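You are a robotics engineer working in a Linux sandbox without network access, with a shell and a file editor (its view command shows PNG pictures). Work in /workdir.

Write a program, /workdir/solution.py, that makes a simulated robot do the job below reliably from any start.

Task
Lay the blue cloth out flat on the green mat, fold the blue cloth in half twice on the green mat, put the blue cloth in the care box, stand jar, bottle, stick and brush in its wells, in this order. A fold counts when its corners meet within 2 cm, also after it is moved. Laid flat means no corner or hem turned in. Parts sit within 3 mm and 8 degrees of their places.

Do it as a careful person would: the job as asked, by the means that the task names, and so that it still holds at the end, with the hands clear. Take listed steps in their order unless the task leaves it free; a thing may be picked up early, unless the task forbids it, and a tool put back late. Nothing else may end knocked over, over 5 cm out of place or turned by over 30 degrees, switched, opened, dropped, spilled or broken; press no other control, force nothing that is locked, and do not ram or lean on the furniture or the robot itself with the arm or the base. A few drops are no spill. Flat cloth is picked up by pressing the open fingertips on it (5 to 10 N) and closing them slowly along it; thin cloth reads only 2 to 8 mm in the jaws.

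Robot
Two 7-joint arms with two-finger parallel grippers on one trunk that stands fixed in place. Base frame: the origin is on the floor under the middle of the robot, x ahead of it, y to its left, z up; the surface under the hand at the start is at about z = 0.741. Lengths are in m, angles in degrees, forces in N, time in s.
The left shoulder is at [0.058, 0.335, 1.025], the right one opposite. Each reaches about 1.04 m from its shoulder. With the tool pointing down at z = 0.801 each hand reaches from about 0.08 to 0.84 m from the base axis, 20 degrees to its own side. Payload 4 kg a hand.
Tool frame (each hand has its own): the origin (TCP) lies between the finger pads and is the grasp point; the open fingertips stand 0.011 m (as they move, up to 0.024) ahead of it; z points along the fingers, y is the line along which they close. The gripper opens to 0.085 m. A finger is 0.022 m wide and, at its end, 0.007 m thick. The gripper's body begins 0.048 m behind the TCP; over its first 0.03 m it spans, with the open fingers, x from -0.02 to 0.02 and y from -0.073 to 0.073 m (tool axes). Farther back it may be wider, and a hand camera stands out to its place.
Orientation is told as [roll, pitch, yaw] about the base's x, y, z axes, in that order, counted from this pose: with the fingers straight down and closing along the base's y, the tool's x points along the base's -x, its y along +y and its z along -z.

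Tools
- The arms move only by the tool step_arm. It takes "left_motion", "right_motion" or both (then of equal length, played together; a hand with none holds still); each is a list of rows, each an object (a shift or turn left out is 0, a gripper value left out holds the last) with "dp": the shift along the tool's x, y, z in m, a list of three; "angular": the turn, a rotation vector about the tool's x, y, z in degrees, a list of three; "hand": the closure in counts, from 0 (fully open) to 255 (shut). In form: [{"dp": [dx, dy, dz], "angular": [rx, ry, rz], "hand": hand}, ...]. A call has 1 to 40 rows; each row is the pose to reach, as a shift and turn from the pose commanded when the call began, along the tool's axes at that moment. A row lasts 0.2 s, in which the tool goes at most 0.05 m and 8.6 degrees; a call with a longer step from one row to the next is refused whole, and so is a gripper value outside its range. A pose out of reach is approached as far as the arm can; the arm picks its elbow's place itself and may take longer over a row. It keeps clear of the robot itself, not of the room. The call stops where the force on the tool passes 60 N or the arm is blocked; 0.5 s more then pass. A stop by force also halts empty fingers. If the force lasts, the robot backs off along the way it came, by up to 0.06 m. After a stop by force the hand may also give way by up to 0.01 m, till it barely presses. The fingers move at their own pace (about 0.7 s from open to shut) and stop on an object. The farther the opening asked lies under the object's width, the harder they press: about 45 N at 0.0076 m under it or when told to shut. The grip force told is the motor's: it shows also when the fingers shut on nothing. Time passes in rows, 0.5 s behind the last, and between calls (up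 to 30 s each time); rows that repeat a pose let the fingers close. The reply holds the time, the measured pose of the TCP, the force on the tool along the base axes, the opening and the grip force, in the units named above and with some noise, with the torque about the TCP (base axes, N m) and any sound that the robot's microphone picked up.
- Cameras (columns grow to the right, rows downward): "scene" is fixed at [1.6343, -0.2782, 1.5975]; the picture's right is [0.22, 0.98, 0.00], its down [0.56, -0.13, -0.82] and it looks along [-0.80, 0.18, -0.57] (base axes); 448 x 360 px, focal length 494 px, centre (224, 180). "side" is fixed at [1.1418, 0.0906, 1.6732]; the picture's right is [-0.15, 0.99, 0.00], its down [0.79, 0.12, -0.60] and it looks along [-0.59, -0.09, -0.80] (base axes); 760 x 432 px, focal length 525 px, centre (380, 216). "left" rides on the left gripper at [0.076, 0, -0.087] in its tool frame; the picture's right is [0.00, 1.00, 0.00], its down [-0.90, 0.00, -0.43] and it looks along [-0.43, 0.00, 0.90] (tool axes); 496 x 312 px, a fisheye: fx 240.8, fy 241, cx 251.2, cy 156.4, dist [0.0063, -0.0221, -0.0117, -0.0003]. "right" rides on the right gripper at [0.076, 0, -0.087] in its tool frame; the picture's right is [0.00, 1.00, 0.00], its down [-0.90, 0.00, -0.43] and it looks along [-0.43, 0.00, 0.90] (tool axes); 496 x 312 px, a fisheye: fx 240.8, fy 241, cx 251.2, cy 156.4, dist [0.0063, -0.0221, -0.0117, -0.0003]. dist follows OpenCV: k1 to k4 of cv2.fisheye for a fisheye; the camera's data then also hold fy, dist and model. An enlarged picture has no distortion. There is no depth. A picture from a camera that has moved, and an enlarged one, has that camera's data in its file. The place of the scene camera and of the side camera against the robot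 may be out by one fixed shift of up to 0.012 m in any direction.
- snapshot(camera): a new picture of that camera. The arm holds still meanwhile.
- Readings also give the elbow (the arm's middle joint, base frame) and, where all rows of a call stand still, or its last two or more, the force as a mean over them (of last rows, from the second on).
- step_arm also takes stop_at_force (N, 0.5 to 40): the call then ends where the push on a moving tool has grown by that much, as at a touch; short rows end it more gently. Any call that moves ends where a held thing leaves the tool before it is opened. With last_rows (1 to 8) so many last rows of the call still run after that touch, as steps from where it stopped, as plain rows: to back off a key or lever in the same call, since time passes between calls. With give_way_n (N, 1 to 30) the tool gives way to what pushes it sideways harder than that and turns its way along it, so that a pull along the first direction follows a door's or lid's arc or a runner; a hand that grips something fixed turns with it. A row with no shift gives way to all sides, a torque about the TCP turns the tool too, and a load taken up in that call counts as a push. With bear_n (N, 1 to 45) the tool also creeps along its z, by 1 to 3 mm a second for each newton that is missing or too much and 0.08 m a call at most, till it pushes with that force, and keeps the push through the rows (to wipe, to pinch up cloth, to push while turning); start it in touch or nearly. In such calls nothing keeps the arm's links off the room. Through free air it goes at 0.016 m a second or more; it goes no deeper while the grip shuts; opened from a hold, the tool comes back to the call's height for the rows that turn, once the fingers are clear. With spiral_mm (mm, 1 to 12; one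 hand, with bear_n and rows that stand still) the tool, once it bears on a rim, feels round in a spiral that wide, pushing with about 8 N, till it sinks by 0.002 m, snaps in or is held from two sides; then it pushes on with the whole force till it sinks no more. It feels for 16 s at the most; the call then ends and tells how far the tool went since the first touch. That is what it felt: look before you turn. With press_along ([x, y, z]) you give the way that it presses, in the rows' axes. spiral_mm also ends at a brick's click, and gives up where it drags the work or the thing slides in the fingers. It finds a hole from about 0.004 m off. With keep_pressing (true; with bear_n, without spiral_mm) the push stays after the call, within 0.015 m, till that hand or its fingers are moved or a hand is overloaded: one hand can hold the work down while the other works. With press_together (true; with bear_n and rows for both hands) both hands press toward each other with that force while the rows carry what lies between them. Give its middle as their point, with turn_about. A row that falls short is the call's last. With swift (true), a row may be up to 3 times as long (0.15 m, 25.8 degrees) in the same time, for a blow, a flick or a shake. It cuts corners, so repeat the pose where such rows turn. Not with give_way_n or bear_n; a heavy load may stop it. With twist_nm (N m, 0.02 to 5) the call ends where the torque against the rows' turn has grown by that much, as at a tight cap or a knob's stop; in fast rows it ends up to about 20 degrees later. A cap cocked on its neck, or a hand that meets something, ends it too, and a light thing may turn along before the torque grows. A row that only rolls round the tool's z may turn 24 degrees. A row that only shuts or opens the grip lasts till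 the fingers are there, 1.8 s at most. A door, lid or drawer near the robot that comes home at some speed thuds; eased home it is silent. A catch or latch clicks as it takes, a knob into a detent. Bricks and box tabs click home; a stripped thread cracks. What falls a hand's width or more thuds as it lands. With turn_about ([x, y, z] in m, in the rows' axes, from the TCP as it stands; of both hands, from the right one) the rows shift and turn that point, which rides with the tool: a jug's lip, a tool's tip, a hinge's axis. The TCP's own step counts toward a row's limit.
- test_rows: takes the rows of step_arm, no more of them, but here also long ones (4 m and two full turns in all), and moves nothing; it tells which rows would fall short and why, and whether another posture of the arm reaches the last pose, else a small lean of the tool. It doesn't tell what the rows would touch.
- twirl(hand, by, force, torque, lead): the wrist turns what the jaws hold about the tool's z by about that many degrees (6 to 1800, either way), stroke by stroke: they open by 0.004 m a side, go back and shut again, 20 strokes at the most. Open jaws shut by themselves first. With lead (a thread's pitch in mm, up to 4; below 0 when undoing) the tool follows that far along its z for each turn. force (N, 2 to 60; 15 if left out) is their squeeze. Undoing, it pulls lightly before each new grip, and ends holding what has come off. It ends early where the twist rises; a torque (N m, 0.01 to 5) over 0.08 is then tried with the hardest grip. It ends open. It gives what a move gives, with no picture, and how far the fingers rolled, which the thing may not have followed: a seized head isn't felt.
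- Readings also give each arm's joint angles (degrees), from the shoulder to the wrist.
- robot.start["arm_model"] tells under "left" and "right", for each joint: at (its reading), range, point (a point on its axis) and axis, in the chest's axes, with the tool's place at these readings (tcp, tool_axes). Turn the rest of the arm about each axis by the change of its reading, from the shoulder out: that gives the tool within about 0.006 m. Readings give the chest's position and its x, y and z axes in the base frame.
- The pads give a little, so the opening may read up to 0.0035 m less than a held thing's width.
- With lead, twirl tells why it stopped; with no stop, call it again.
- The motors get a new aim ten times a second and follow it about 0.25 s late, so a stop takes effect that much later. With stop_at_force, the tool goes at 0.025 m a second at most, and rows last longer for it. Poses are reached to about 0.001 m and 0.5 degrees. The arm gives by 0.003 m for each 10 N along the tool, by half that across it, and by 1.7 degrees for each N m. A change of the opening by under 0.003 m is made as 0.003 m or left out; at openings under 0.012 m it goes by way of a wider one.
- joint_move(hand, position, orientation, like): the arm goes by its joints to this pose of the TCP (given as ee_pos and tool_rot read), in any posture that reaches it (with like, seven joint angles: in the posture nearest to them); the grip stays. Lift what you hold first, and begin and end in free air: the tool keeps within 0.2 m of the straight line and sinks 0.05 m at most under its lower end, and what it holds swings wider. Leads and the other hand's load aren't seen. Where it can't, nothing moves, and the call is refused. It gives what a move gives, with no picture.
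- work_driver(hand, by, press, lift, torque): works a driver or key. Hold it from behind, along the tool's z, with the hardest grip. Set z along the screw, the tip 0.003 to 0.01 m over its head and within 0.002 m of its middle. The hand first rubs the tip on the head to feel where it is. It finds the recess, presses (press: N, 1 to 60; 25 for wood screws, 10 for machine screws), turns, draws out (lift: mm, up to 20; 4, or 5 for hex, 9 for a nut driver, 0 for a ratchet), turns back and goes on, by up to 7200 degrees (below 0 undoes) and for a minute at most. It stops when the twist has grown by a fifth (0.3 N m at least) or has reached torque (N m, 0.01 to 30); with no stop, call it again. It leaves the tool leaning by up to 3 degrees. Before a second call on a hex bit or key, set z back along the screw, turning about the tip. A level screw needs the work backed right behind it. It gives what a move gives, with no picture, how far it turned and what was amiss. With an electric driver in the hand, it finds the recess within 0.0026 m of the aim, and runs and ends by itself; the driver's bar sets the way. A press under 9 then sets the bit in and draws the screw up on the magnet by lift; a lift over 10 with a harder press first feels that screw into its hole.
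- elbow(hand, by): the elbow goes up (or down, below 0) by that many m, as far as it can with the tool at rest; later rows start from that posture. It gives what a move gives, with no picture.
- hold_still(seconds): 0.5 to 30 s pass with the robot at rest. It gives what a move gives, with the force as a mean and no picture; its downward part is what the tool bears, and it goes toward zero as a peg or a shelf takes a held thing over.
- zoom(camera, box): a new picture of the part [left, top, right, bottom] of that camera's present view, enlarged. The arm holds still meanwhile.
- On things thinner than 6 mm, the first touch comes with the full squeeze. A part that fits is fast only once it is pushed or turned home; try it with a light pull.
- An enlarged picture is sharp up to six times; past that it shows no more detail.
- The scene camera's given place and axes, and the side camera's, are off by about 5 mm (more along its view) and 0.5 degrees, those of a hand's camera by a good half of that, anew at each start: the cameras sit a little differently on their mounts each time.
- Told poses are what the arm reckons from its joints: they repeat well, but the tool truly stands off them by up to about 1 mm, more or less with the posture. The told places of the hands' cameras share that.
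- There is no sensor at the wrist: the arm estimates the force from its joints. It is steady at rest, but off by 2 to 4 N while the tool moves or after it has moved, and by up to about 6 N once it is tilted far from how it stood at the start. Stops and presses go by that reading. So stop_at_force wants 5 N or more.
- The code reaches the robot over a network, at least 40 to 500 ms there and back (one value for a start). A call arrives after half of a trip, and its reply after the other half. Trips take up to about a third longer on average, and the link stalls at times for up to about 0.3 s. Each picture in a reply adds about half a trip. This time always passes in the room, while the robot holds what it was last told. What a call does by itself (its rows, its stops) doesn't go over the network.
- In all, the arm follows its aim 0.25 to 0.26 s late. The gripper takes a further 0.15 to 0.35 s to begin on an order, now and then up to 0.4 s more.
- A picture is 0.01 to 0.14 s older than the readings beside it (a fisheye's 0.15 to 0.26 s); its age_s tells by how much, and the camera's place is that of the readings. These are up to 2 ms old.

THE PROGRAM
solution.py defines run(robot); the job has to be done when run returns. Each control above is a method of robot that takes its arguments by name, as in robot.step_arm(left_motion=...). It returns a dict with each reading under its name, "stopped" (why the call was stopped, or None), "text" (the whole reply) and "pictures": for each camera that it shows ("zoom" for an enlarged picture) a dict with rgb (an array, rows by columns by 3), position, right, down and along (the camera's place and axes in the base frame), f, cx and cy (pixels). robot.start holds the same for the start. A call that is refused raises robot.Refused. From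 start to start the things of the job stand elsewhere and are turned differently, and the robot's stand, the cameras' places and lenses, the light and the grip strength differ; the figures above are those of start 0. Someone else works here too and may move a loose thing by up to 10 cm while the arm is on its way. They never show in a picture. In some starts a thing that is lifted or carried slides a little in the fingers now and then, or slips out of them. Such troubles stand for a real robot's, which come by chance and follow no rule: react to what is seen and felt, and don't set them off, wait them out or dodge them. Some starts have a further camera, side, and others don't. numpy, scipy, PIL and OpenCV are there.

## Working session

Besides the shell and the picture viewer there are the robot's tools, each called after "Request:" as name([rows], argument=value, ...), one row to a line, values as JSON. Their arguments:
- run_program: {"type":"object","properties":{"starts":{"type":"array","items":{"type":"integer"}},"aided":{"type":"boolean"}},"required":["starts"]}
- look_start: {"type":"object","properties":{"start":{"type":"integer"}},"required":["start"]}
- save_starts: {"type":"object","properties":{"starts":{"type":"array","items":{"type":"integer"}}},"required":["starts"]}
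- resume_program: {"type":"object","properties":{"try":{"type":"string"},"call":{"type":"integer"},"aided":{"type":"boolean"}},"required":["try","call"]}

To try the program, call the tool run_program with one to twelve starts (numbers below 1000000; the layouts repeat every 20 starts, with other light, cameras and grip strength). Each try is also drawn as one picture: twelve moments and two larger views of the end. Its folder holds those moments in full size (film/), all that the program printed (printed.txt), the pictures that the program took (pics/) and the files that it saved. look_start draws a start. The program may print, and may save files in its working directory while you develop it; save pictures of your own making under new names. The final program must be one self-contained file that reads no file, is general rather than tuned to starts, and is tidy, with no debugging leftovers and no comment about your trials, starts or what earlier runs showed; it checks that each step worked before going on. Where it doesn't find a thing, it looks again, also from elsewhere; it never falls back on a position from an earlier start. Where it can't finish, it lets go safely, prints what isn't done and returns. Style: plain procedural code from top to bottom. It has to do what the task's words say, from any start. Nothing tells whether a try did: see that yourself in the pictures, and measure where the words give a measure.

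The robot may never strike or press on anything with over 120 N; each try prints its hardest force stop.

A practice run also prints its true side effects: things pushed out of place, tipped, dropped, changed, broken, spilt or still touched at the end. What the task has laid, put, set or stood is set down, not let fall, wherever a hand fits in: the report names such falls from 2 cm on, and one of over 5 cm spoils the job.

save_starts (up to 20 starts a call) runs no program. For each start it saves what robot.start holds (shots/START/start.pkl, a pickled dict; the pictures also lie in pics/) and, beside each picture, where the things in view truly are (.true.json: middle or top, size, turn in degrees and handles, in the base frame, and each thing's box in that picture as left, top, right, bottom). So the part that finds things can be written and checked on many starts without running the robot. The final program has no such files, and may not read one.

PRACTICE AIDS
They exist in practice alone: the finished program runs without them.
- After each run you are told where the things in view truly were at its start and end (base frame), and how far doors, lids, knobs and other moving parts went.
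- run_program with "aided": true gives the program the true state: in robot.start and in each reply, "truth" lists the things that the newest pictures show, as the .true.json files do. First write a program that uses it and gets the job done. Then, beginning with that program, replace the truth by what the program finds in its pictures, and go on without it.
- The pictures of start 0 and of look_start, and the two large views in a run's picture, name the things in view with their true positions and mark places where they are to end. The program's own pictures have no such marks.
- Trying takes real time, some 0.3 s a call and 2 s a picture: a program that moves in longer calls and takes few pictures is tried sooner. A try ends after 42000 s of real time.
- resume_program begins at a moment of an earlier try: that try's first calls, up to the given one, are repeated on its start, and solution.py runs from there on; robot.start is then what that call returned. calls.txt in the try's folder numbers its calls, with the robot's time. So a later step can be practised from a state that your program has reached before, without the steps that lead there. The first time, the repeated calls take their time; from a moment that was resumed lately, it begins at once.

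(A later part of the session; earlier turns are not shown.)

```bash
cd /workdir; wc -l src/*.py dev/wrap.py; cat src/a_base.py
```

```text
  381 src/a_base.py
   93 src/b_survey.py
  133 src/c_outline.py
  186 src/d_handle.py
  133 src/e_spread.py
  194 src/f_fold.py
  162 src/g_discs.py
   81 src/h_box.py
  249 src/i_things.py
   58 dev/wrap.py
 1670 total
"""Spread a cloth on the mat, fold it twice, put it in the care box and stand four things in the box's wells.

A pose is [x, y, z, heading, lean x, lean y]: the place of the shut fingertips, the direction in which the
hand's camera stands out, and the way the fingers point off the vertical, in degrees.
"""
import cv2
import numpy as np
from scipy import ndimage
from scipy.optimize import least_squares
from scipy.spatial.transform import Rotation

LEFT, RIGHT = 'left', 'right'
HANDS = (LEFT, RIGHT)
SIGN = {LEFT: 1, RIGHT: -1}
DOWN = np.diag([-1.0, 1.0, -1.0])
FULL = 0.085                                # widest opening
TIP = 0.024                                 # shut fingertips ahead of the TCP
WRIST = 0.334                               # wrist behind the fingertips
NEAREST, FARTHEST = 0.31, 0.712             # wrist from the shoulder
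UPPER_ARM, FOREARM = 0.42, 0.314
EASY = [0, 25, 0, 85, 0, 80, 0]             # joint angles far from all their ends
CAMERA = np.array([0.076, 0.0, -0.087])     # hand camera in the tool frame
SIGHT = np.array([-0.233, 0.0, 0.972])      # middle of the part of its view that the fingers leave free
BULK = np.array([[0, 0, 0.005, 0.03], [0, 0.04, -0.05, 0.035], [0, -0.04, -0.05, 0.035], [*CAMERA, 0.035],
                 [0, 0, -0.12, 0.05], [0, 0, -0.2, 0.06], [0, 0, -0.31, 0.09]])     # balls that hold a hand

state = {}


class Trouble(Exception):
    """The job cannot go on."""


# ---------------------------------------------------------------- geometry

def unit(degrees):
    return np.array([np.cos(np.radians(degrees)), np.sin(np.radians(degrees))])


def angle(v):
    return np.degrees(np.arctan2(v[1], v[0]))


def wrap(degrees):
    return (degrees + 180) % 360 - 180


def norm(v):
    return np.linalg.norm(v, axis=-1)


def along(v):
    return v / max(norm(v), 1e-9)


def square_to(v):
    """The vector turned left by a right angle."""
    return np.array([-v[1], v[0]])


def above(xy, height=0.0):
    return np.array([xy[0], xy[1], state['table'] + height])


def shifted(q, *delta):
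    return q + np.r_[delta, np.zeros(6 - len(delta))]


def tilt(lean):
    return Rotation.from_rotvec([lean[1], -lean[0], 0], degrees=True).as_matrix()


def frame(q):
    return tilt(q[4:]) @ Rotation.from_euler('z', q[3] + 180, degrees=True).as_matrix() @ DOWN


def backed(q, distance):
    return shifted(q, *(-distance * frame(q)[:, 2]))


def other_than(hand):
    return LEFT if hand == RIGHT else RIGHT


def shoulder(hand):
    return state['chest'] + [0.058, 0.335 * SIGN[hand], 0]


def bearing(hand, p):
    return angle(np.asarray(p)[:2] - shoulder(hand)[:2])


def stretch(hand, q):
    return norm(backed(q, WRIST)[:3] - shoulder(hand))


def make_pose(hand, tip, heading, lean=(0, 0)):
    """The pose, with its heading counted the way the wrist can turn."""
    out = bearing(hand, tip)
    return np.array([*tip, out + wrap(heading - out), *lean], float)


def reaching(hand, tip, heading, lean=(0, 0)):
    """The pose, leaning toward or away from the shoulder as far as the arm's reach asks."""
    q = make_pose(hand, tip, heading, lean)
    out = unit(bearing(hand, tip))
    for _ in range(70):
        if within_reach(hand, q):
            break
        q[4:] += out if stretch(hand, q) >= FARTHEST else -out
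    return q


def raised(hand, q, height):
    return np.r_[q[:2], q[2] + height, q[3], reaching(hand, q[:3] + [0, 0, height], q[3], q[4:])[4:]]


def within_reach(hand, q):
    """Whether the arm reaches the pose with its elbow well ahead of the shoulder."""
    wrist = backed(q, WRIST)[:3] - shoulder(hand)
    far = norm(wrist)
    return NEAREST < far < FARTHEST and np.radians(10) < np.arccos(wrist[2] / far) - np.arccos(
        (UPPER_ARM ** 2 + far ** 2 - FOREARM ** 2) / (2 * UPPER_ARM * far))


def apart(poses):
    """Whether both hands can be at these poses at once."""
    if any(q is None for q in poses.values()):
        return False
    left, right = (backed(poses[hand], TIP)[:3] + BULK[:, :3] @ frame(poses[hand]).T for hand in HANDS)
    room = norm(left[:, None] - right) - BULK[:, 3] - BULK[:, 3:]
    return room.min() > 0.02 and abs(wrap(angle(left[0] - right[0]) - 90)) < 108


# ---------------------------------------------------------------- motion

def call(name, **arguments):
    reply = getattr(state['robot'], name)(**arguments)
    if 'left_ee_pos' in reply:
        state['now'] = reply
    return reply


def reading(hand, name):
    return state['now'][f'{hand}_{name}']


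def tool(hand):
    axes = Rotation.from_euler('xyz', reading(hand, 'tool_rot'), degrees=True).as_matrix() @ DOWN
    return np.array(reading(hand, 'ee_pos'), float), axes


def pose(hand):
    tcp, axes = tool(hand)
    z = axes[:, 2]
    lean = along(z[:2]) * np.degrees(np.arctan2(norm(z[:2]), -z[2]))
    rough = bearing(hand, tcp) - SIGN[hand] * (8 + reading(hand, 'joint angles')[6])
    heading = rough + wrap(angle(tilt(lean).T @ axes[:, 0]) - rough)
    return np.array([*(tcp + TIP * z), heading, *lean])


def counts(width):
    return int(np.clip(round(255 * (1 - width / FULL)), 0, 255))


def tips_ahead(width):
    """How far the fingertips stand ahead of the TCP at this opening."""
    return np.interp(width, [0, 0.03, 0.05, 0.07, FULL], [TIP, 0.0232, 0.0208, 0.0163, 0.011])


def step(paths, widths=None, **options):
    """One call of step_arm; paths and widths give each hand's poses and openings row by row."""
    for hand, path in paths.items():
        tcp, axes = tool(hand)
        rows = []
        for i, q in enumerate(path):
            turn = Rotation.from_matrix(axes.T @ frame(q)).as_rotvec(degrees=True)
            rows.append({'dp': (axes.T @ (backed(q, TIP)[:3] - tcp)).tolist(), 'angular': turn.tolist()})
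            if widths and hand in widths:
                rows[-1]['hand'] = counts(widths[hand][i])
        options[hand + '_motion'] = rows
    return call('step_arm', **options)


def move(ways, speed=0.22, spin=40, grip=None, settle=0, **options):
    """Take the hands through their lists of poses together; tells whether they got to the end."""
    ways = {hand: np.vstack([pose(hand), *way]) for hand, way in ways.items()}
    legs = [np.diff(way, axis=0) for way in ways.values()]
    times = np.max([np.maximum(norm(leg[:, :3]) / speed, norm(leg[:, 3:]) / spin) for leg in legs], axis=0)
    marks = np.r_[0, np.cumsum(np.maximum(times, 1e-3))]
    count = int(np.ceil(marks[-1] / 0.2)) + 1
    pace = np.ones(count)
    pace[[0, -1]] = 0.5
    clock = np.r_[np.cumsum(pace) / pace.sum(), np.ones(settle)] * marks[-1]
    paths = {hand: np.array([np.interp(clock, marks, column) for column in way.T]).T for hand, way in ways.items()}
    if speed > 0.22 or spin > 40:
        options['swift'] = True
    for done in range(0, len(clock), 40):
        part = {hand: path[done:done + 40] for hand, path in paths.items()}
        reply = step(part, {hand: [width] * 40 for hand, width in (grip or {}).items()}, **options)
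        peek(reply)
        if reply['stopped'] and 'left the tool' in reply['stopped']:
            gaps = sum(norm((path - pose(hand)) * [1, 1, 1, 0.004, 0.004, 0.004]) for hand, path in part.items())
            rest = {hand: path[min(done + np.argmin(gaps) + 1, len(path) - 1):] for hand, path in paths.items()}
            return move(rest, speed, spin, grip, **options)
        if reply['stopped'] or any('out of reach' in key for key in reply):
            return False
    return True


def go(hand, *way, grip=None, **options):
    return move({hand: way}, grip=None if grip is None else {hand: grip}, **options)


def swivel(hand):
    """How far the elbow has swung outward from its highest place."""
    line = along(backed(pose(hand), WRIST)[:3] - shoulder(hand))
    side, elbow = along(np.cross([0, 0, 1], line)), reading(hand, 'elbow') - shoulder(hand)
    return SIGN[hand] * angle([elbow @ np.cross(line, side), elbow @ side])


def raise_elbows(hands):
    """Turning a hand swings its elbow; keep both clear of each other, and the right one of the wall."""
    for hand in 2 * list(hands):
        if not -40 < swivel(hand) < (16 if hand == RIGHT else 40):
            call('elbow', hand=hand, by=0.3)


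def unwind(hand):
    """Bring an arm that is stuck to its rest pose by way of its joints."""
    lift([hand], 0.08)
    tcp = backed(rest_pose(hand), TIP)[:3]
    peek('say', 'unwind', hand, reading(hand, 'joint angles'))
    try:
        call('joint_move', hand=hand, position=tcp.tolist(), orientation=[0, 0, 180], like=EASY)
    except state['robot'].Refused:
        go(hand, raised(hand, shifted(pose(hand), 0, 0.1 * SIGN[hand]), 0.05))


def travel(goals, grip=None, settle=0, height=0.16):
    """Brisk move of empty hands through free air, at least so high above the table on the way."""
    if RIGHT in goals and goals[RIGHT][1] < state['mat'][1] - 0.22 and goals[RIGHT][3] > pose(RIGHT)[3] + 35:
        travel({**goals, RIGHT: reaching(RIGHT, above(state['mat'] - 0.12, 0.18), goals[RIGHT][3])}, grip)
    for attempt in range(2):
        for hand in goals:
            if attempt or abs(reading(hand, 'joint angles')[0]) > 130:
                unwind(hand)
        raise_elbows(goals)
        ways = {}
        for hand, goal in goals.items():
            start = pose(hand)
            far = norm(goal[:2] - start[:2]) > 0.03 or abs(goal[3] - start[3]) > 15
            lifts = [max(0, state['table'] + height - q[2]) if far else 0 for q in (start, goal)]
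            ways[hand] = [raised(hand, start, lifts[0]), raised(hand, goal, lifts[1]), goal]
        if move(ways, speed=0.33, spin=80, grip=grip, settle=settle):
            return True
    return False


def lift(hands, height, speed=0.12, **options):
    return move({hand: [raised(hand, pose(hand), height)] for hand in hands}, speed=speed, **options)


def set_grip(hands, width):
    step({hand: [pose(hand)] for hand in hands}, {hand: [width] for hand in hands})


def rest_pose(hand):
    """Beside the work and above everything on the table."""
    if hand == LEFT:
        return reaching(LEFT, above([0.48, 0.42], 0.26), 0)
    return reaching(RIGHT, above([0.48, state['mat'][1] - 0.38], 0.26), np.clip(pose(RIGHT)[3], -90, 0))


def holding(hand):
    return reading(hand, 'grip_width') > 0.0002


# ---------------------------------------------------------------- cameras

def project(pic, points):
    d = np.asarray(points, float) - pic['position']
    x, y, z = d @ pic['right'], d @ pic['down'], d @ pic['along']
    if pic.get('model') == 'fisheye':
        r = np.hypot(x, y) + 1e-12
        theta = np.arctan2(r, z)
        scale = np.where(theta < 1.2, theta * np.polyval([*pic['dist'][::-1], 1], theta ** 2), 1e3) / r
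    else:
        scale = 1 / np.maximum(z, 1e-4)
    return np.stack([pic['cx'] + pic['f'] * x * scale, pic['cy'] + pic.get('fy', pic['f']) * y * scale], -1)


def colours(pic, points):
    """The colours in which a two-dimensional array of points shows; black outside the picture."""
    uv = project(pic, points).astype(np.float32)
    return cv2.remap(pic['rgb'], uv[..., 0], uv[..., 1], cv2.INTER_LINEAR).astype(np.float32)


def grid(centre, half, pitch):
    """Square array of places round a centre; rows run along x and columns along y."""
    ticks = np.arange(-round(half / pitch), round(half / pitch) + 1) * pitch
    return np.stack(np.meshgrid(centre[0] + ticks, centre[1] + ticks, indexing='ij'), -1)


def plan(pic, places, height=0.0):
    """The picture as it falls on the level plane so high above the table."""
    return colours(pic, np.dstack([places, np.full(places.shape[:2], state['table'] + height)]))


def corrected(pic, error):
    """A hand camera's picture with the error of its mount (shift and turn, in tool axes) taken out."""
    axes = pic['axes']
    turn = Rotation.from_rotvec(axes @ error[3:]).as_matrix()
    return {**pic, 'position': pic['position'] + axes @ error[:3],
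            **{name: turn @ pic[name] for name in ('right', 'down', 'along')}}


def without_fingers(pic, tcp, width):
    """The picture with the hand's own fingers blacked out."""
    rgb, end = pic['rgb'].copy(), tips_ahead(width) + 0.001
    for side in (-1, 1):
        points = [[x * half, side * y, z] for x in (-1, 1) for half, y, z in (
            (0.012, width / 2 - 0.001, end), (0.012, width / 2 + 0.009, end), (0.015, width / 2 + 0.022, end - 0.04),
            (0.02, width / 4, -0.06), (0.02, 0.075, -0.06))]
        corners = project(pic, tcp + points @ pic['axes'].T)
        cv2.fillConvexPoly(rgb, cv2.convexHull(corners.astype(np.int32)), (0, 0, 0))
    return {**pic, 'rgb': rgb}


def hand_picture(hand, pic):
    tcp, axes = tool(hand)
    pic = {**pic, 'axes': axes, 'rgb': (pic['rgb'] * state['balance'][hand]).astype(np.float32)}
    return without_fingers(corrected(pic, state['mount'][hand]), tcp, reading(hand, 'grip_width'))


def snapshot(camera):
    pic = call('snapshot', camera=camera)['pictures'][camera]
    return hand_picture(camera, pic) if camera in HANDS else pic


def close_up(hand, target, radius):
    """Enlarged picture from a hand's camera of the ball round the target."""
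    tcp, axes = tool(hand)
    lens = {**state['lens'][hand], 'position': tcp + axes @ CAMERA, 'right': axes @ [0, 1, 0],
            'down': axes @ [-0.902, 0, -0.431], 'along': axes @ [-0.431, 0, 0.902]}
    rows, columns = lens['rgb'].shape[:2]
    half = min(lens['f'] * np.arctan(radius / norm(target - lens['position'])), rows / 2)
    u, v = np.clip(project(lens, target), half, [columns - half, rows - half])
    box = [int(u - half), int(v - half), int(u + half), int(v + half)]
    return hand_picture(hand, call('zoom', camera=hand, box=box)['pictures']['zoom'])


def look_pose(hand, target, distance, heading=None, slant=(0, 0)):
    """Pose from which the hand's camera looks down on the target, at no more slant than asked or needed."""
    out = bearing(hand, target)
    heading = out if heading is None else heading
    q = make_pose(hand, target, heading, 13.5 * unit(heading) + slant)
    for _ in range(50):
        q[:3] = target - frame(q) @ (CAMERA + SIGHT * distance - [0, 0, TIP])
        if within_reach(hand, q):
            break
        q[4:] += unit(out) if stretch(hand, q) >= FARTHEST else -unit(out)
    return q


def green(rgb):
    r, g, b = np.moveaxis(rgb + 1, -1, 0)
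    return (g > 1.15 * r) & (g > 1.06 * b) & (g > 25)


def blue(rgb):
    r, g, b = np.moveaxis(cv2.GaussianBlur(rgb, (0, 0), 0.8) + 1, -1, 0)
    return (b > 1.25 * r) & (b > 1.03 * g) & (b > 45)


def largest(mask):
    labels, count = ndimage.label(ndimage.binary_opening(mask, iterations=2))
    if count == 0:
        return labels > 0
    return ndimage.binary_fill_holes(labels == 1 + np.argmax(np.bincount(labels.ravel())[1:]))
```

```bash
cd /workdir; cat src/d_handle.py; cat src/f_fold.py
```

```text
# ---------------------------------------------------------------- handling the cloth

PAD = 0.011             # half the width of a finger
PINCH = 0.04            # opening from which flat cloth is gathered


def touch_pose(hand, place, heading, width=PINCH, lean=0):
    """Pose with both open fingertips on the table round the place; None where no lean along the heading reaches it.

    A lean that is asked for points the fingers away from the shoulder.
    """
    outward = 1 if abs(wrap(heading - bearing(hand, place))) < 90 else -1
    for extra in sorted(range(-25, 46), key=abs):
        slope = outward * (lean + extra)
        q = make_pose(hand, above(place, PAD * abs(np.sin(np.radians(slope)))), heading, slope * unit(heading))
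        q = backed(q, tips_ahead(width) - TIP)
        if within_reach(hand, q):
            return q
    return None


def corner_pose(hand, cloth, corner, heading=None):
    """Pose nearest to a corner in which both fingertips come down on the cloth."""
    heading = bearing(hand, corner) if heading is None else heading
    rough = touch_pose(hand, corner, heading)
    heel = 0 if rough is None else np.clip(rough[4:] @ unit(heading) / 8, -1, 1) * 0.004
    pads = [(s * 0.007 - heel) * unit(heading) + t * (PINCH / 2 + 0.012) * unit(heading + 90)
            for s in (-1, 1) for t in (-1, 1)]
    places = grid(corner, 0.09, 0.002).reshape(-1, 2)
    shortfall = np.maximum(0.006 - inside(cloth, places[:, None] + pads).min(1), 0)
    return touch_pose(hand, places[np.argmin(norm(places - corner) + 30 * shortfall)], heading)


def well_inside(cloth, place, depth):
    """The nearest place that lies so far inside the cloth's outline."""
    places = grid(place, 0.06, 0.002).reshape(-1, 2)
    return places[np.argmin(norm(places - place) + 30 * np.maximum(depth - inside(cloth, places), 0))]


def bear(paths, widths, force, **options):
    """Follow the paths while pressing on the table."""
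    if len(paths) == 1:
        options['press_along'] = (-tool(next(iter(paths)))[1][2]).tolist()
    reply = step(paths, widths, bear_n=force, **options)
    peek(reply)


def press(hands, force=8, **options):
    bear({hand: [pose(hand)] * 3 for hand in hands}, None, force, **options)


def slide(hand, goal, force):
    """Slide the pressing fingertips over the table to the goal."""
    start = pose(hand)
    count = int(max(norm(goal[:2] - start[:2]) / 0.018, norm(goal[3:] - start[3:]) / 6)) + 2
    bear({hand: np.linspace(start, np.r_[goal[:2], start[2], goal[3:]], count)[-40:]}, None, force)


def land(poses, width):
    """Bring the fingertips down at this opening and press them on the cloth; tells whether they got there."""
    if any(q is None for q in poses.values()):
        return False
    grip, hovers = {hand: width for hand in poses}, {hand: raised(hand, q, 0.045) for hand, q in poses.items()}
    nearer = min(poses, key=lambda hand: poses[hand][0])
    if np.ptp([q[0] for q in poses.values()]) > max(0.1, 1.5 * np.ptp([q[1] for q in poses.values()])):
        other = other_than(nearer)
        aside = reaching(other, above(poses[other][:2] + [0, 0.25 * SIGN[other]], 0.2), poses[other][3])
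        travel({nearer: hovers[nearer], other: aside}, grip=grip)
    if not travel(hovers, grip=grip):
        return False
    raise_elbows(poses)
    close = {hand: [backed(q, 0.006) if len(poses) > 1 else shifted(q, 0, 0, 0.006)] for hand, q in poses.items()}
    if not move(close, speed=0.1, grip=grip):
        return False
    press(poses)
    return True


def knead(widths, shifts, force=8):
    """Work the pressing fingers through these openings while each hand slides through its list of shifts."""
    jog = 0.0008 * (np.arange(len(widths)) % 2)         # rows that only work the grip would be slow
    paths = {hand: [shifted(shifted(pose(hand), *shift), tiny) for shift, tiny in zip(way, jog)]
             for hand, way in shifts.items()}
    bear(paths, {hand: widths for hand in shifts}, force)


def gather(hands, width=PINCH, sweep=(0, 0)):
    """Close the pressing fingers slowly, so that the cloth rises between them."""
    widths = np.r_[np.linspace(width, 0.013, int(width / 0.0075))[1:], 0, 0, 0, 0, 0]
    way = np.outer(1 - np.r_[width, widths[:-1]] / width, sweep)
    knead(widths, {hand: way for hand in hands})


def held(hands):
    return all(holding(hand) for hand in hands)


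def pinch(poses, width=PINCH):
    """Pinch up the uppermost layer at these poses; tells whether every hand has it."""
    if not land(poses, width):
        return False
    gather(poses, width)
    lift(poses, 0.02)
    peek('say', 'pinch', *[(hand[0], reading(hand, 'grip_width'), reading(hand, 'grip_force')) for hand in poses])
    return held(poses)


def nip(hand, edge, inward, depth, heading):
    """Pin the cloth so far inside its edge with one finger and sweep all layers up against it with the other."""
    width = depth + 0.01
    if not land({hand: touch_pose(hand, edge + (depth - width / 2) * inward, heading, width)}, width):
        return False
    gather([hand], width, (width / 2 - 0.003) * inward)
    return True


def let_go():
    """Set down whatever a hand holds of the cloth, and lift both hands clear."""
    full = [hand for hand in HANDS if reading(hand, 'grip_width') < 0.012]
    low = [hand for hand in HANDS if hand in full or pose(hand)[2] < state['table'] + 0.06]
    laden = [hand for hand in full if holding(hand)]
    if len(laden) == 1 and pose(laden[0])[2] > state['table'] + 0.1:
        hand, other = laden[0], other_than(laden[0])
        travel({other: rest_pose(other)}, grip={other: FULL})
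        go(hand, *[reaching(hand, above(state['mat'] + [0, SIGN[hand] * aside], height), pose(hand)[3])
                   for aside, height in ((-0.1, 0.3), (0.12, 0.05))], speed=0.15)
        low = full = laden
    if full:
        move({hand: [reaching(hand, above(pose(hand), 0.012), pose(hand)[3], pose(hand)[4:])] for hand in full},
             speed=0.12)
        set_grip(full, 0.03)
    if low:
        lift(low, 0.07)


def grasp(keep_lean=False):
    """How the hands stand on the line from the right to the left one: middle, direction and each hand's seat."""
    tips = np.array([pose(hand)[:2] for hand in HANDS])
    line = 90 + wrap(angle(tips[0] - tips[1]) - 90)
    seats = {hand: [(tip - tips.mean(0)) @ unit(line), pose(hand)[3] - line, keep_lean * pose(hand)[4:] @ unit(line)]
             for hand, tip in zip(HANDS, tips)}
    return {'middle': tips.mean(0), 'line': line, 'seats': seats}


def carry(hold, *stations, speed=0.13, settle=0):
    """Move the holding hands as one through stations of middle, height and lean; tells whether they still hold."""
    ways = {hand: [reaching(hand, above(middle + offset * unit(hold['line']), height), hold['line'] + heading,
                            own * unit(hold['line']) + lean) for middle, height, lean in stations]
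            for hand, (offset, heading, own) in hold['seats'].items()}
    hold['middle'] = stations[-1][0]
    move(ways, speed=speed, spin=30, settle=settle)
    return held(ways)


def swing(hold, middle, height, line):
    """Carry the hanging cloth to a place, turning it on the way; tells whether the hands still hold."""
    count = int(abs(line - hold['line']) / 12) + 1
    rise = pose(next(iter(hold['seats'])))[2] - state['table']
    course = np.linspace([*hold['middle'], rise, hold['line']], [*middle, height, line], count + 1)[1:]
    ways = {hand: [reaching(hand, above(at[:2] + offset * unit(at[3]), at[2]), at[3] + heading, own * unit(at[3]))
                   for at in course] for hand, (offset, heading, own) in hold['seats'].items()}
    hold.update(middle=np.array(middle), line=line)
    move(ways, speed=0.14, spin=30, settle=2)
    return held(ways)


def tauten(hold, span):
    """Draw the hands apart till the cloth between them is just taut, to this span at the most."""
    line = unit(hold['line'])
    slack = span - (pose(LEFT) - pose(RIGHT))[:2] @ line
    if slack > 0.003:
        taut = not go(LEFT, shifted(pose(LEFT), *(slack * line)), speed=0.05, stop_at_force=5)
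        half = (pose(LEFT) - pose(RIGHT))[:2] @ line / 2 - 0.004 * taut
        hold['middle'] = (pose(LEFT) + pose(RIGHT))[:2] / 2
        for hand in HANDS:
            hold['seats'][hand][0] = SIGN[hand] * half
    peek('say', 'taut', slack, 2 * hold['seats'][LEFT][0], reading(LEFT, 'contact_force'), reading(LEFT, 'grip_width'), reading(RIGHT, 'grip_width'))
    return held(HANDS)


def lay(hold, foot, way, length, end, lean=0, drag=0.008):
    """Let the hanging cloth's lower edge touch at the foot, lay the rest down along the way and drag it on a little."""
    profile = [(0.1 * length + 0.6 * drag, length - 0.018, 0), (0.6 * length + 0.7 * drag, 0.55 * length, 0.5),
               (length + 0.7 * drag - 0.025, max(end, 0.035), 1), (length + drag, end, 1)]
    return carry(hold, *[(foot + way * s, z, -way * lean * share) for s, z, share in profile], speed=0.11)

# ---------------------------------------------------------------- folding

def facing(cloth, way=0):
    """The cloth's corners as seen along this way: near right, far right, far left, near left."""
    corners = quadrangle(cloth)
    return np.roll(corners, -np.argmin(corners @ unit(way + 45)), 0)


def slip_off(way, depth):
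    """Open the leaning fingers a little and draw them off the crease."""
    set_grip(HANDS, 0.022)
    move({hand: [reaching(hand, pose(hand)[:3] + [*back * way, rise], pose(hand)[3], pose(hand)[4:] * share)
                 for back, rise, share in ((depth + 0.015, 0.02, 1), (depth + 0.02, 0.08, 0.5))] for hand in HANDS}, speed=0.1)


def fold_once(cloth):
    """Lift the flat cloth by its middle line and lay it down double."""
    corners = facing(cloth)
    ends = {LEFT: corners[2:].mean(0), RIGHT: corners[:2].mean(0)}
    line = angle(ends[LEFT] - ends[RIGHT])
    if not pinch({hand: touch_pose(hand, ends[hand] - SIGN[hand] * 0.017 * unit(line),
                                   line - 90 + 90 * SIGN[hand]) for hand in HANDS}):
        return False
    hold = grasp()
    half = np.mean([norm(corners[1] - corners[0]), norm(corners[2] - corners[3])]) / 2
    spot = on_mat([0.52, -0.1], [0.105, 0.035])
    foot, length = spot + [half / 2, 0], half - PINCH / 2
    state['cloth'] = spot
    if not (carry(hold, (hold['middle'], length + 0.03, 0)) and swing(hold, foot + [0.03, 0], length + 0.025, 90)
            and lay(hold, foot, unit(180), length, 0.015, lean=32)):
        return False
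    slip_off(unit(180), 0.02)
    return True


def hem_below(hem, out, asides):
    """Where the right hand sees the cloth end on the table, on lines so far beside this point of a hem.

    None if it sees bare mat up to its fingers.
    """
    offsets = np.linspace(-0.035, 0.035, 71)
    strip = hem + offsets[:, None, None] * out + np.array(asides)[:, None] * square_to(out)
    DEV['tag'] = 'under'
    rows = blue(plan(close_up(RIGHT, above(hem), 0.06), strip)).mean(1) > 0.7
    return hem + offsets[rows].max() * out if rows.sum() > 3 else None


def lift_lower_hem(hem, line):
    """Get the right hand a hold on the lower of the two hems; tells whether it has it.

    A pinch takes the upper layer alone. Drawn back, that bares a strip of the lower one for the next pinch.
    """
    out, overlap = unit(line), 0.022
    for _ in range(4):
        if pinch({RIGHT: touch_pose(RIGHT, hem + (PAD - overlap) * out, line)}):
            start = pose(RIGHT)
            go(RIGHT, raised(RIGHT, start, 0.03), speed=0.1, settle=2)
            seen = hem_below(hem, out, [-0.006, 0, 0.006])
            peek('say', 'under', overlap, seen is None or (seen - hem) @ out, reading(RIGHT, 'grip_width'))
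            if seen is None and holding(RIGHT):
                return go(RIGHT, start, speed=0.1)
            back = shifted(start, *(-DEV['back'] * out))
            go(RIGHT, back, shifted(back, 0, 0, -0.008), speed=0.06)
        set_grip([RIGHT], PINCH)
        go(RIGHT, raised(RIGHT, pose(RIGHT), 0.045), reaching(RIGHT, above(hem - 0.015 * out, 0.06), line), speed=0.1, settle=2)
        peek('bared', above(hem), 0.1)
        seen = hem_below(hem, out, [-0.027, -0.022, 0.022, 0.027])
        if seen is None:
            break
        peek('say', 'hem moved', (seen - hem) @ out)
        hem, overlap = seen, DEV['overlap']
    return False


def take_lower_hem(crease, hem, line):
    """Get the right hand a hold on the lower of the two hems; tells whether it has it.

    A pinch takes the upper layer alone. The left hand draws that back meanwhile, to bare a strip of the lower one.
    """
    out = unit(line)
    beside = reaching(RIGHT, above(hem + 0.005 * out, 0.06), line)
    travel({RIGHT: beside}, grip={RIGHT: PINCH})
    if not pinch({LEFT: touch_pose(LEFT, crease + DEV['reach'] * out, line, lean=25)}):
        return False
    home = pose(LEFT)
    for back in (0.024, 0.034, 0.042):
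        go(LEFT, shifted(home, *(-back * out), 0.006), speed=0.06)
        peek('bared', above(hem - 0.05 * out), 0.15)
        seen = hem_below(hem, out, [-0.027, -0.022, 0.022, 0.027])
        if seen is None or not holding(LEFT):
            return False
        peek('say', 'hem moved', (seen - hem) @ out)
        hem = seen
        if pinch({RIGHT: touch_pose(RIGHT, hem + (PAD - 0.008) * out, line)}):
            start = pose(RIGHT)
            go(RIGHT, raised(RIGHT, start, 0.03), speed=0.1, settle=2)
            seen = hem_below(hem, out, [-0.006, 0, 0.006])
            peek('say', 'under', back, seen is None or (seen - hem) @ out, reading(RIGHT, 'grip_width'))
            if seen is None and holding(RIGHT):
                move({RIGHT: [start], LEFT: [shifted(home, *(-0.004 * out))]}, speed=0.06)
                set_grip([LEFT], PINCH)
                return True
            go(RIGHT, shifted(start, *(-0.012 * out)), speed=0.1)
        set_grip([RIGHT], PINCH)
        go(RIGHT, raised(RIGHT, pose(RIGHT), 0.03), beside, speed=0.1)
    return False


def settle_layers(hold, shake=0):
    """Tip the hanging cloth toward its hems for a moment, so that the outer layer slides up to them."""
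    level, line = {hand: pose(hand) for hand in HANDS}, unit(hold['line'])
    span = norm((level[LEFT] - level[RIGHT])[:2])
    shifts = {LEFT: [*(-0.25 * span * line), 0.64 * span], RIGHT: [0, 0, 0]}
    tipped = {hand: reaching(hand, q[:3] + shifts[hand], q[3], q[4:] + 18 * line) for hand, q in level.items()}
    move({hand: [(level[hand] + q) / 2 + [0, 0, 0.004 * (hand == LEFT), 0, 0, 0], q] for hand, q in tipped.items()}, speed=0.1, settle=2)
    if shake:
        step({hand: [reaching(hand, q[:3] + [*(0.025 * (side - 1) * square_to(-line)), 0.01 * abs(side)], q[3], q[4:]) for side in (-1, 1, -1, 1, -1, 1, 1)] for hand, q in tipped.items()}, swift=True)
    peek('tipped', above(hold['middle'], 0.12), 0.15)
    move({hand: [q] for hand, q in level.items()}, speed=0.1, settle=3)


def lift_double(cloth, line):
    """Take the doubled cloth by the middle of its lower hem and of its crease; gives the hold, or None."""
    corners = facing(cloth)
    travel({LEFT: rest_pose(LEFT)})
    if not (take_lower_hem(corners[[0, 3]].mean(0), corners[1:3].mean(0), line) if DEV['reach'] else lift_lower_hem(corners[1:3].mean(0), line)):
        return None
    for inset in (0.018, 0.014, 0.022):
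        if pinch({LEFT: touch_pose(LEFT, corners[[0, 3]].mean(0) + inset * unit(line), line, lean=23)}):
            return grasp(keep_lean=True) if holding(RIGHT) else None
    return None


def fold_twice(cloth):
    """Lift the doubled cloth by both ends of its short middle line and lay it down in four layers."""
    corners = facing(cloth)
    hold = lift_double(cloth, angle(corners[2] - corners[1] + corners[3] - corners[0]) - 90)
    if hold is None:
        return False
    half = np.mean([norm(corners[2] - corners[1]), norm(corners[3] - corners[0])]) / 2
    spot, way, drag = on_mat([0.6, 0], [0.045, 0.04]), unit(225), 0.045
    foot, length = spot - (half / 2 + drag) * way, half - PINCH / 2
    state['cloth'] = spot
    if not (carry(hold, (hold['middle'], length + 0.035, 0), speed=0.1)
            and swing(hold, foot - 0.02 * way, length + 0.02, 135)):
        return False
    peek('say', 'level', hang_truth(hold)); settle_layers(hold); peek('say', 'tipped', hang_truth(hold)); settle_layers(hold, 1); peek('say', 'shaken', hang_truth(hold))
    peek('say', 'hang', reading(LEFT, 'grip_width'), reading(RIGHT, 'grip_width'))
    if not lay(hold, foot, way, length, 0.018, lean=32, drag=drag):
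        return False
    slip_off(way, 0.04)
    return True


def tow(start, heading, goal, way, trail):
    """Places and headings of a hand that tows a thing, trailing by so much, round a smooth bend to the goal."""
    first, last = start - trail * heading, goal - trail * way
    pull = 0.4 * norm(last - first)
    t = np.linspace(0, 1, 12)[:, None]
    a, b = first + pull * heading, last - pull * way
    track = (1 - t) ** 3 * first + 3 * t * (1 - t) * ((1 - t) * a + t * b) + t ** 3 * last
    tangents = (1 - t) ** 2 * (a - first) + 2 * t * (1 - t) * (b - a) + t ** 2 * (last - b)
    return track + trail * tangents / norm(tangents)[:, None], angle(tangents.T)


def stow_cloth(cloth):
    """Take the folded cloth by the middle of its last crease and draw it over the box's side into its compartment."""
    corners = facing(cloth, 45)
    crease = corners[[0, 3]].mean(0)
    inward = along(corners[1:3].mean(0) - crease)
    if not nip(RIGHT, crease, inward, 0.03, angle(inward) - 90):
        return False
    middle, out = compartment()
    way = -square_to(out)
    places, headings = tow(pose(RIGHT)[:2], -inward, middle - 0.135 * way, way, 0.09)
    heights = np.interp(np.linspace(0, 1, len(places)), [0, 0.2, 0.6, 1], [0.008, 0.04, 0.045, 0.08])
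    go(RIGHT, *[reaching(RIGHT, above(place, height), heading + 90)
                for place, height, heading in zip(places, heights, headings)], speed=0.07, spin=25)
    peek('tow', above(pose(RIGHT)), 0.18)
    if not holding(RIGHT):
        return False
    raise_elbows([RIGHT])
    peek('say', 'stow', reading(RIGHT, 'grip_width'), note_wells(snapshot(RIGHT), middle - 0.14 * out, 0.2))
    middle, out = compartment()
    way = -square_to(out)
    profile = ((-0.11, 0.08), (-0.04, 0.08), (0.025, 0.05), (0.056, 0.02), (0.064, BOX_FLOOR + 0.005))
    go(RIGHT, *[reaching(RIGHT, above(middle + ahead * way, height), angle(out)) for ahead, height in profile], speed=0.06)
    peek('towed', above(middle), 0.15)
    widths = np.r_[np.linspace(0.013, 0.024, 3), 0.024, 0.024]
    step({RIGHT: [shifted(pose(RIGHT), *(0.3 * w * way)) for w in np.r_[0, widths[:-1]]]}, {RIGHT: widths})
    lift([RIGHT], 0.08)
    state['cloth'] = middle
    return True
```

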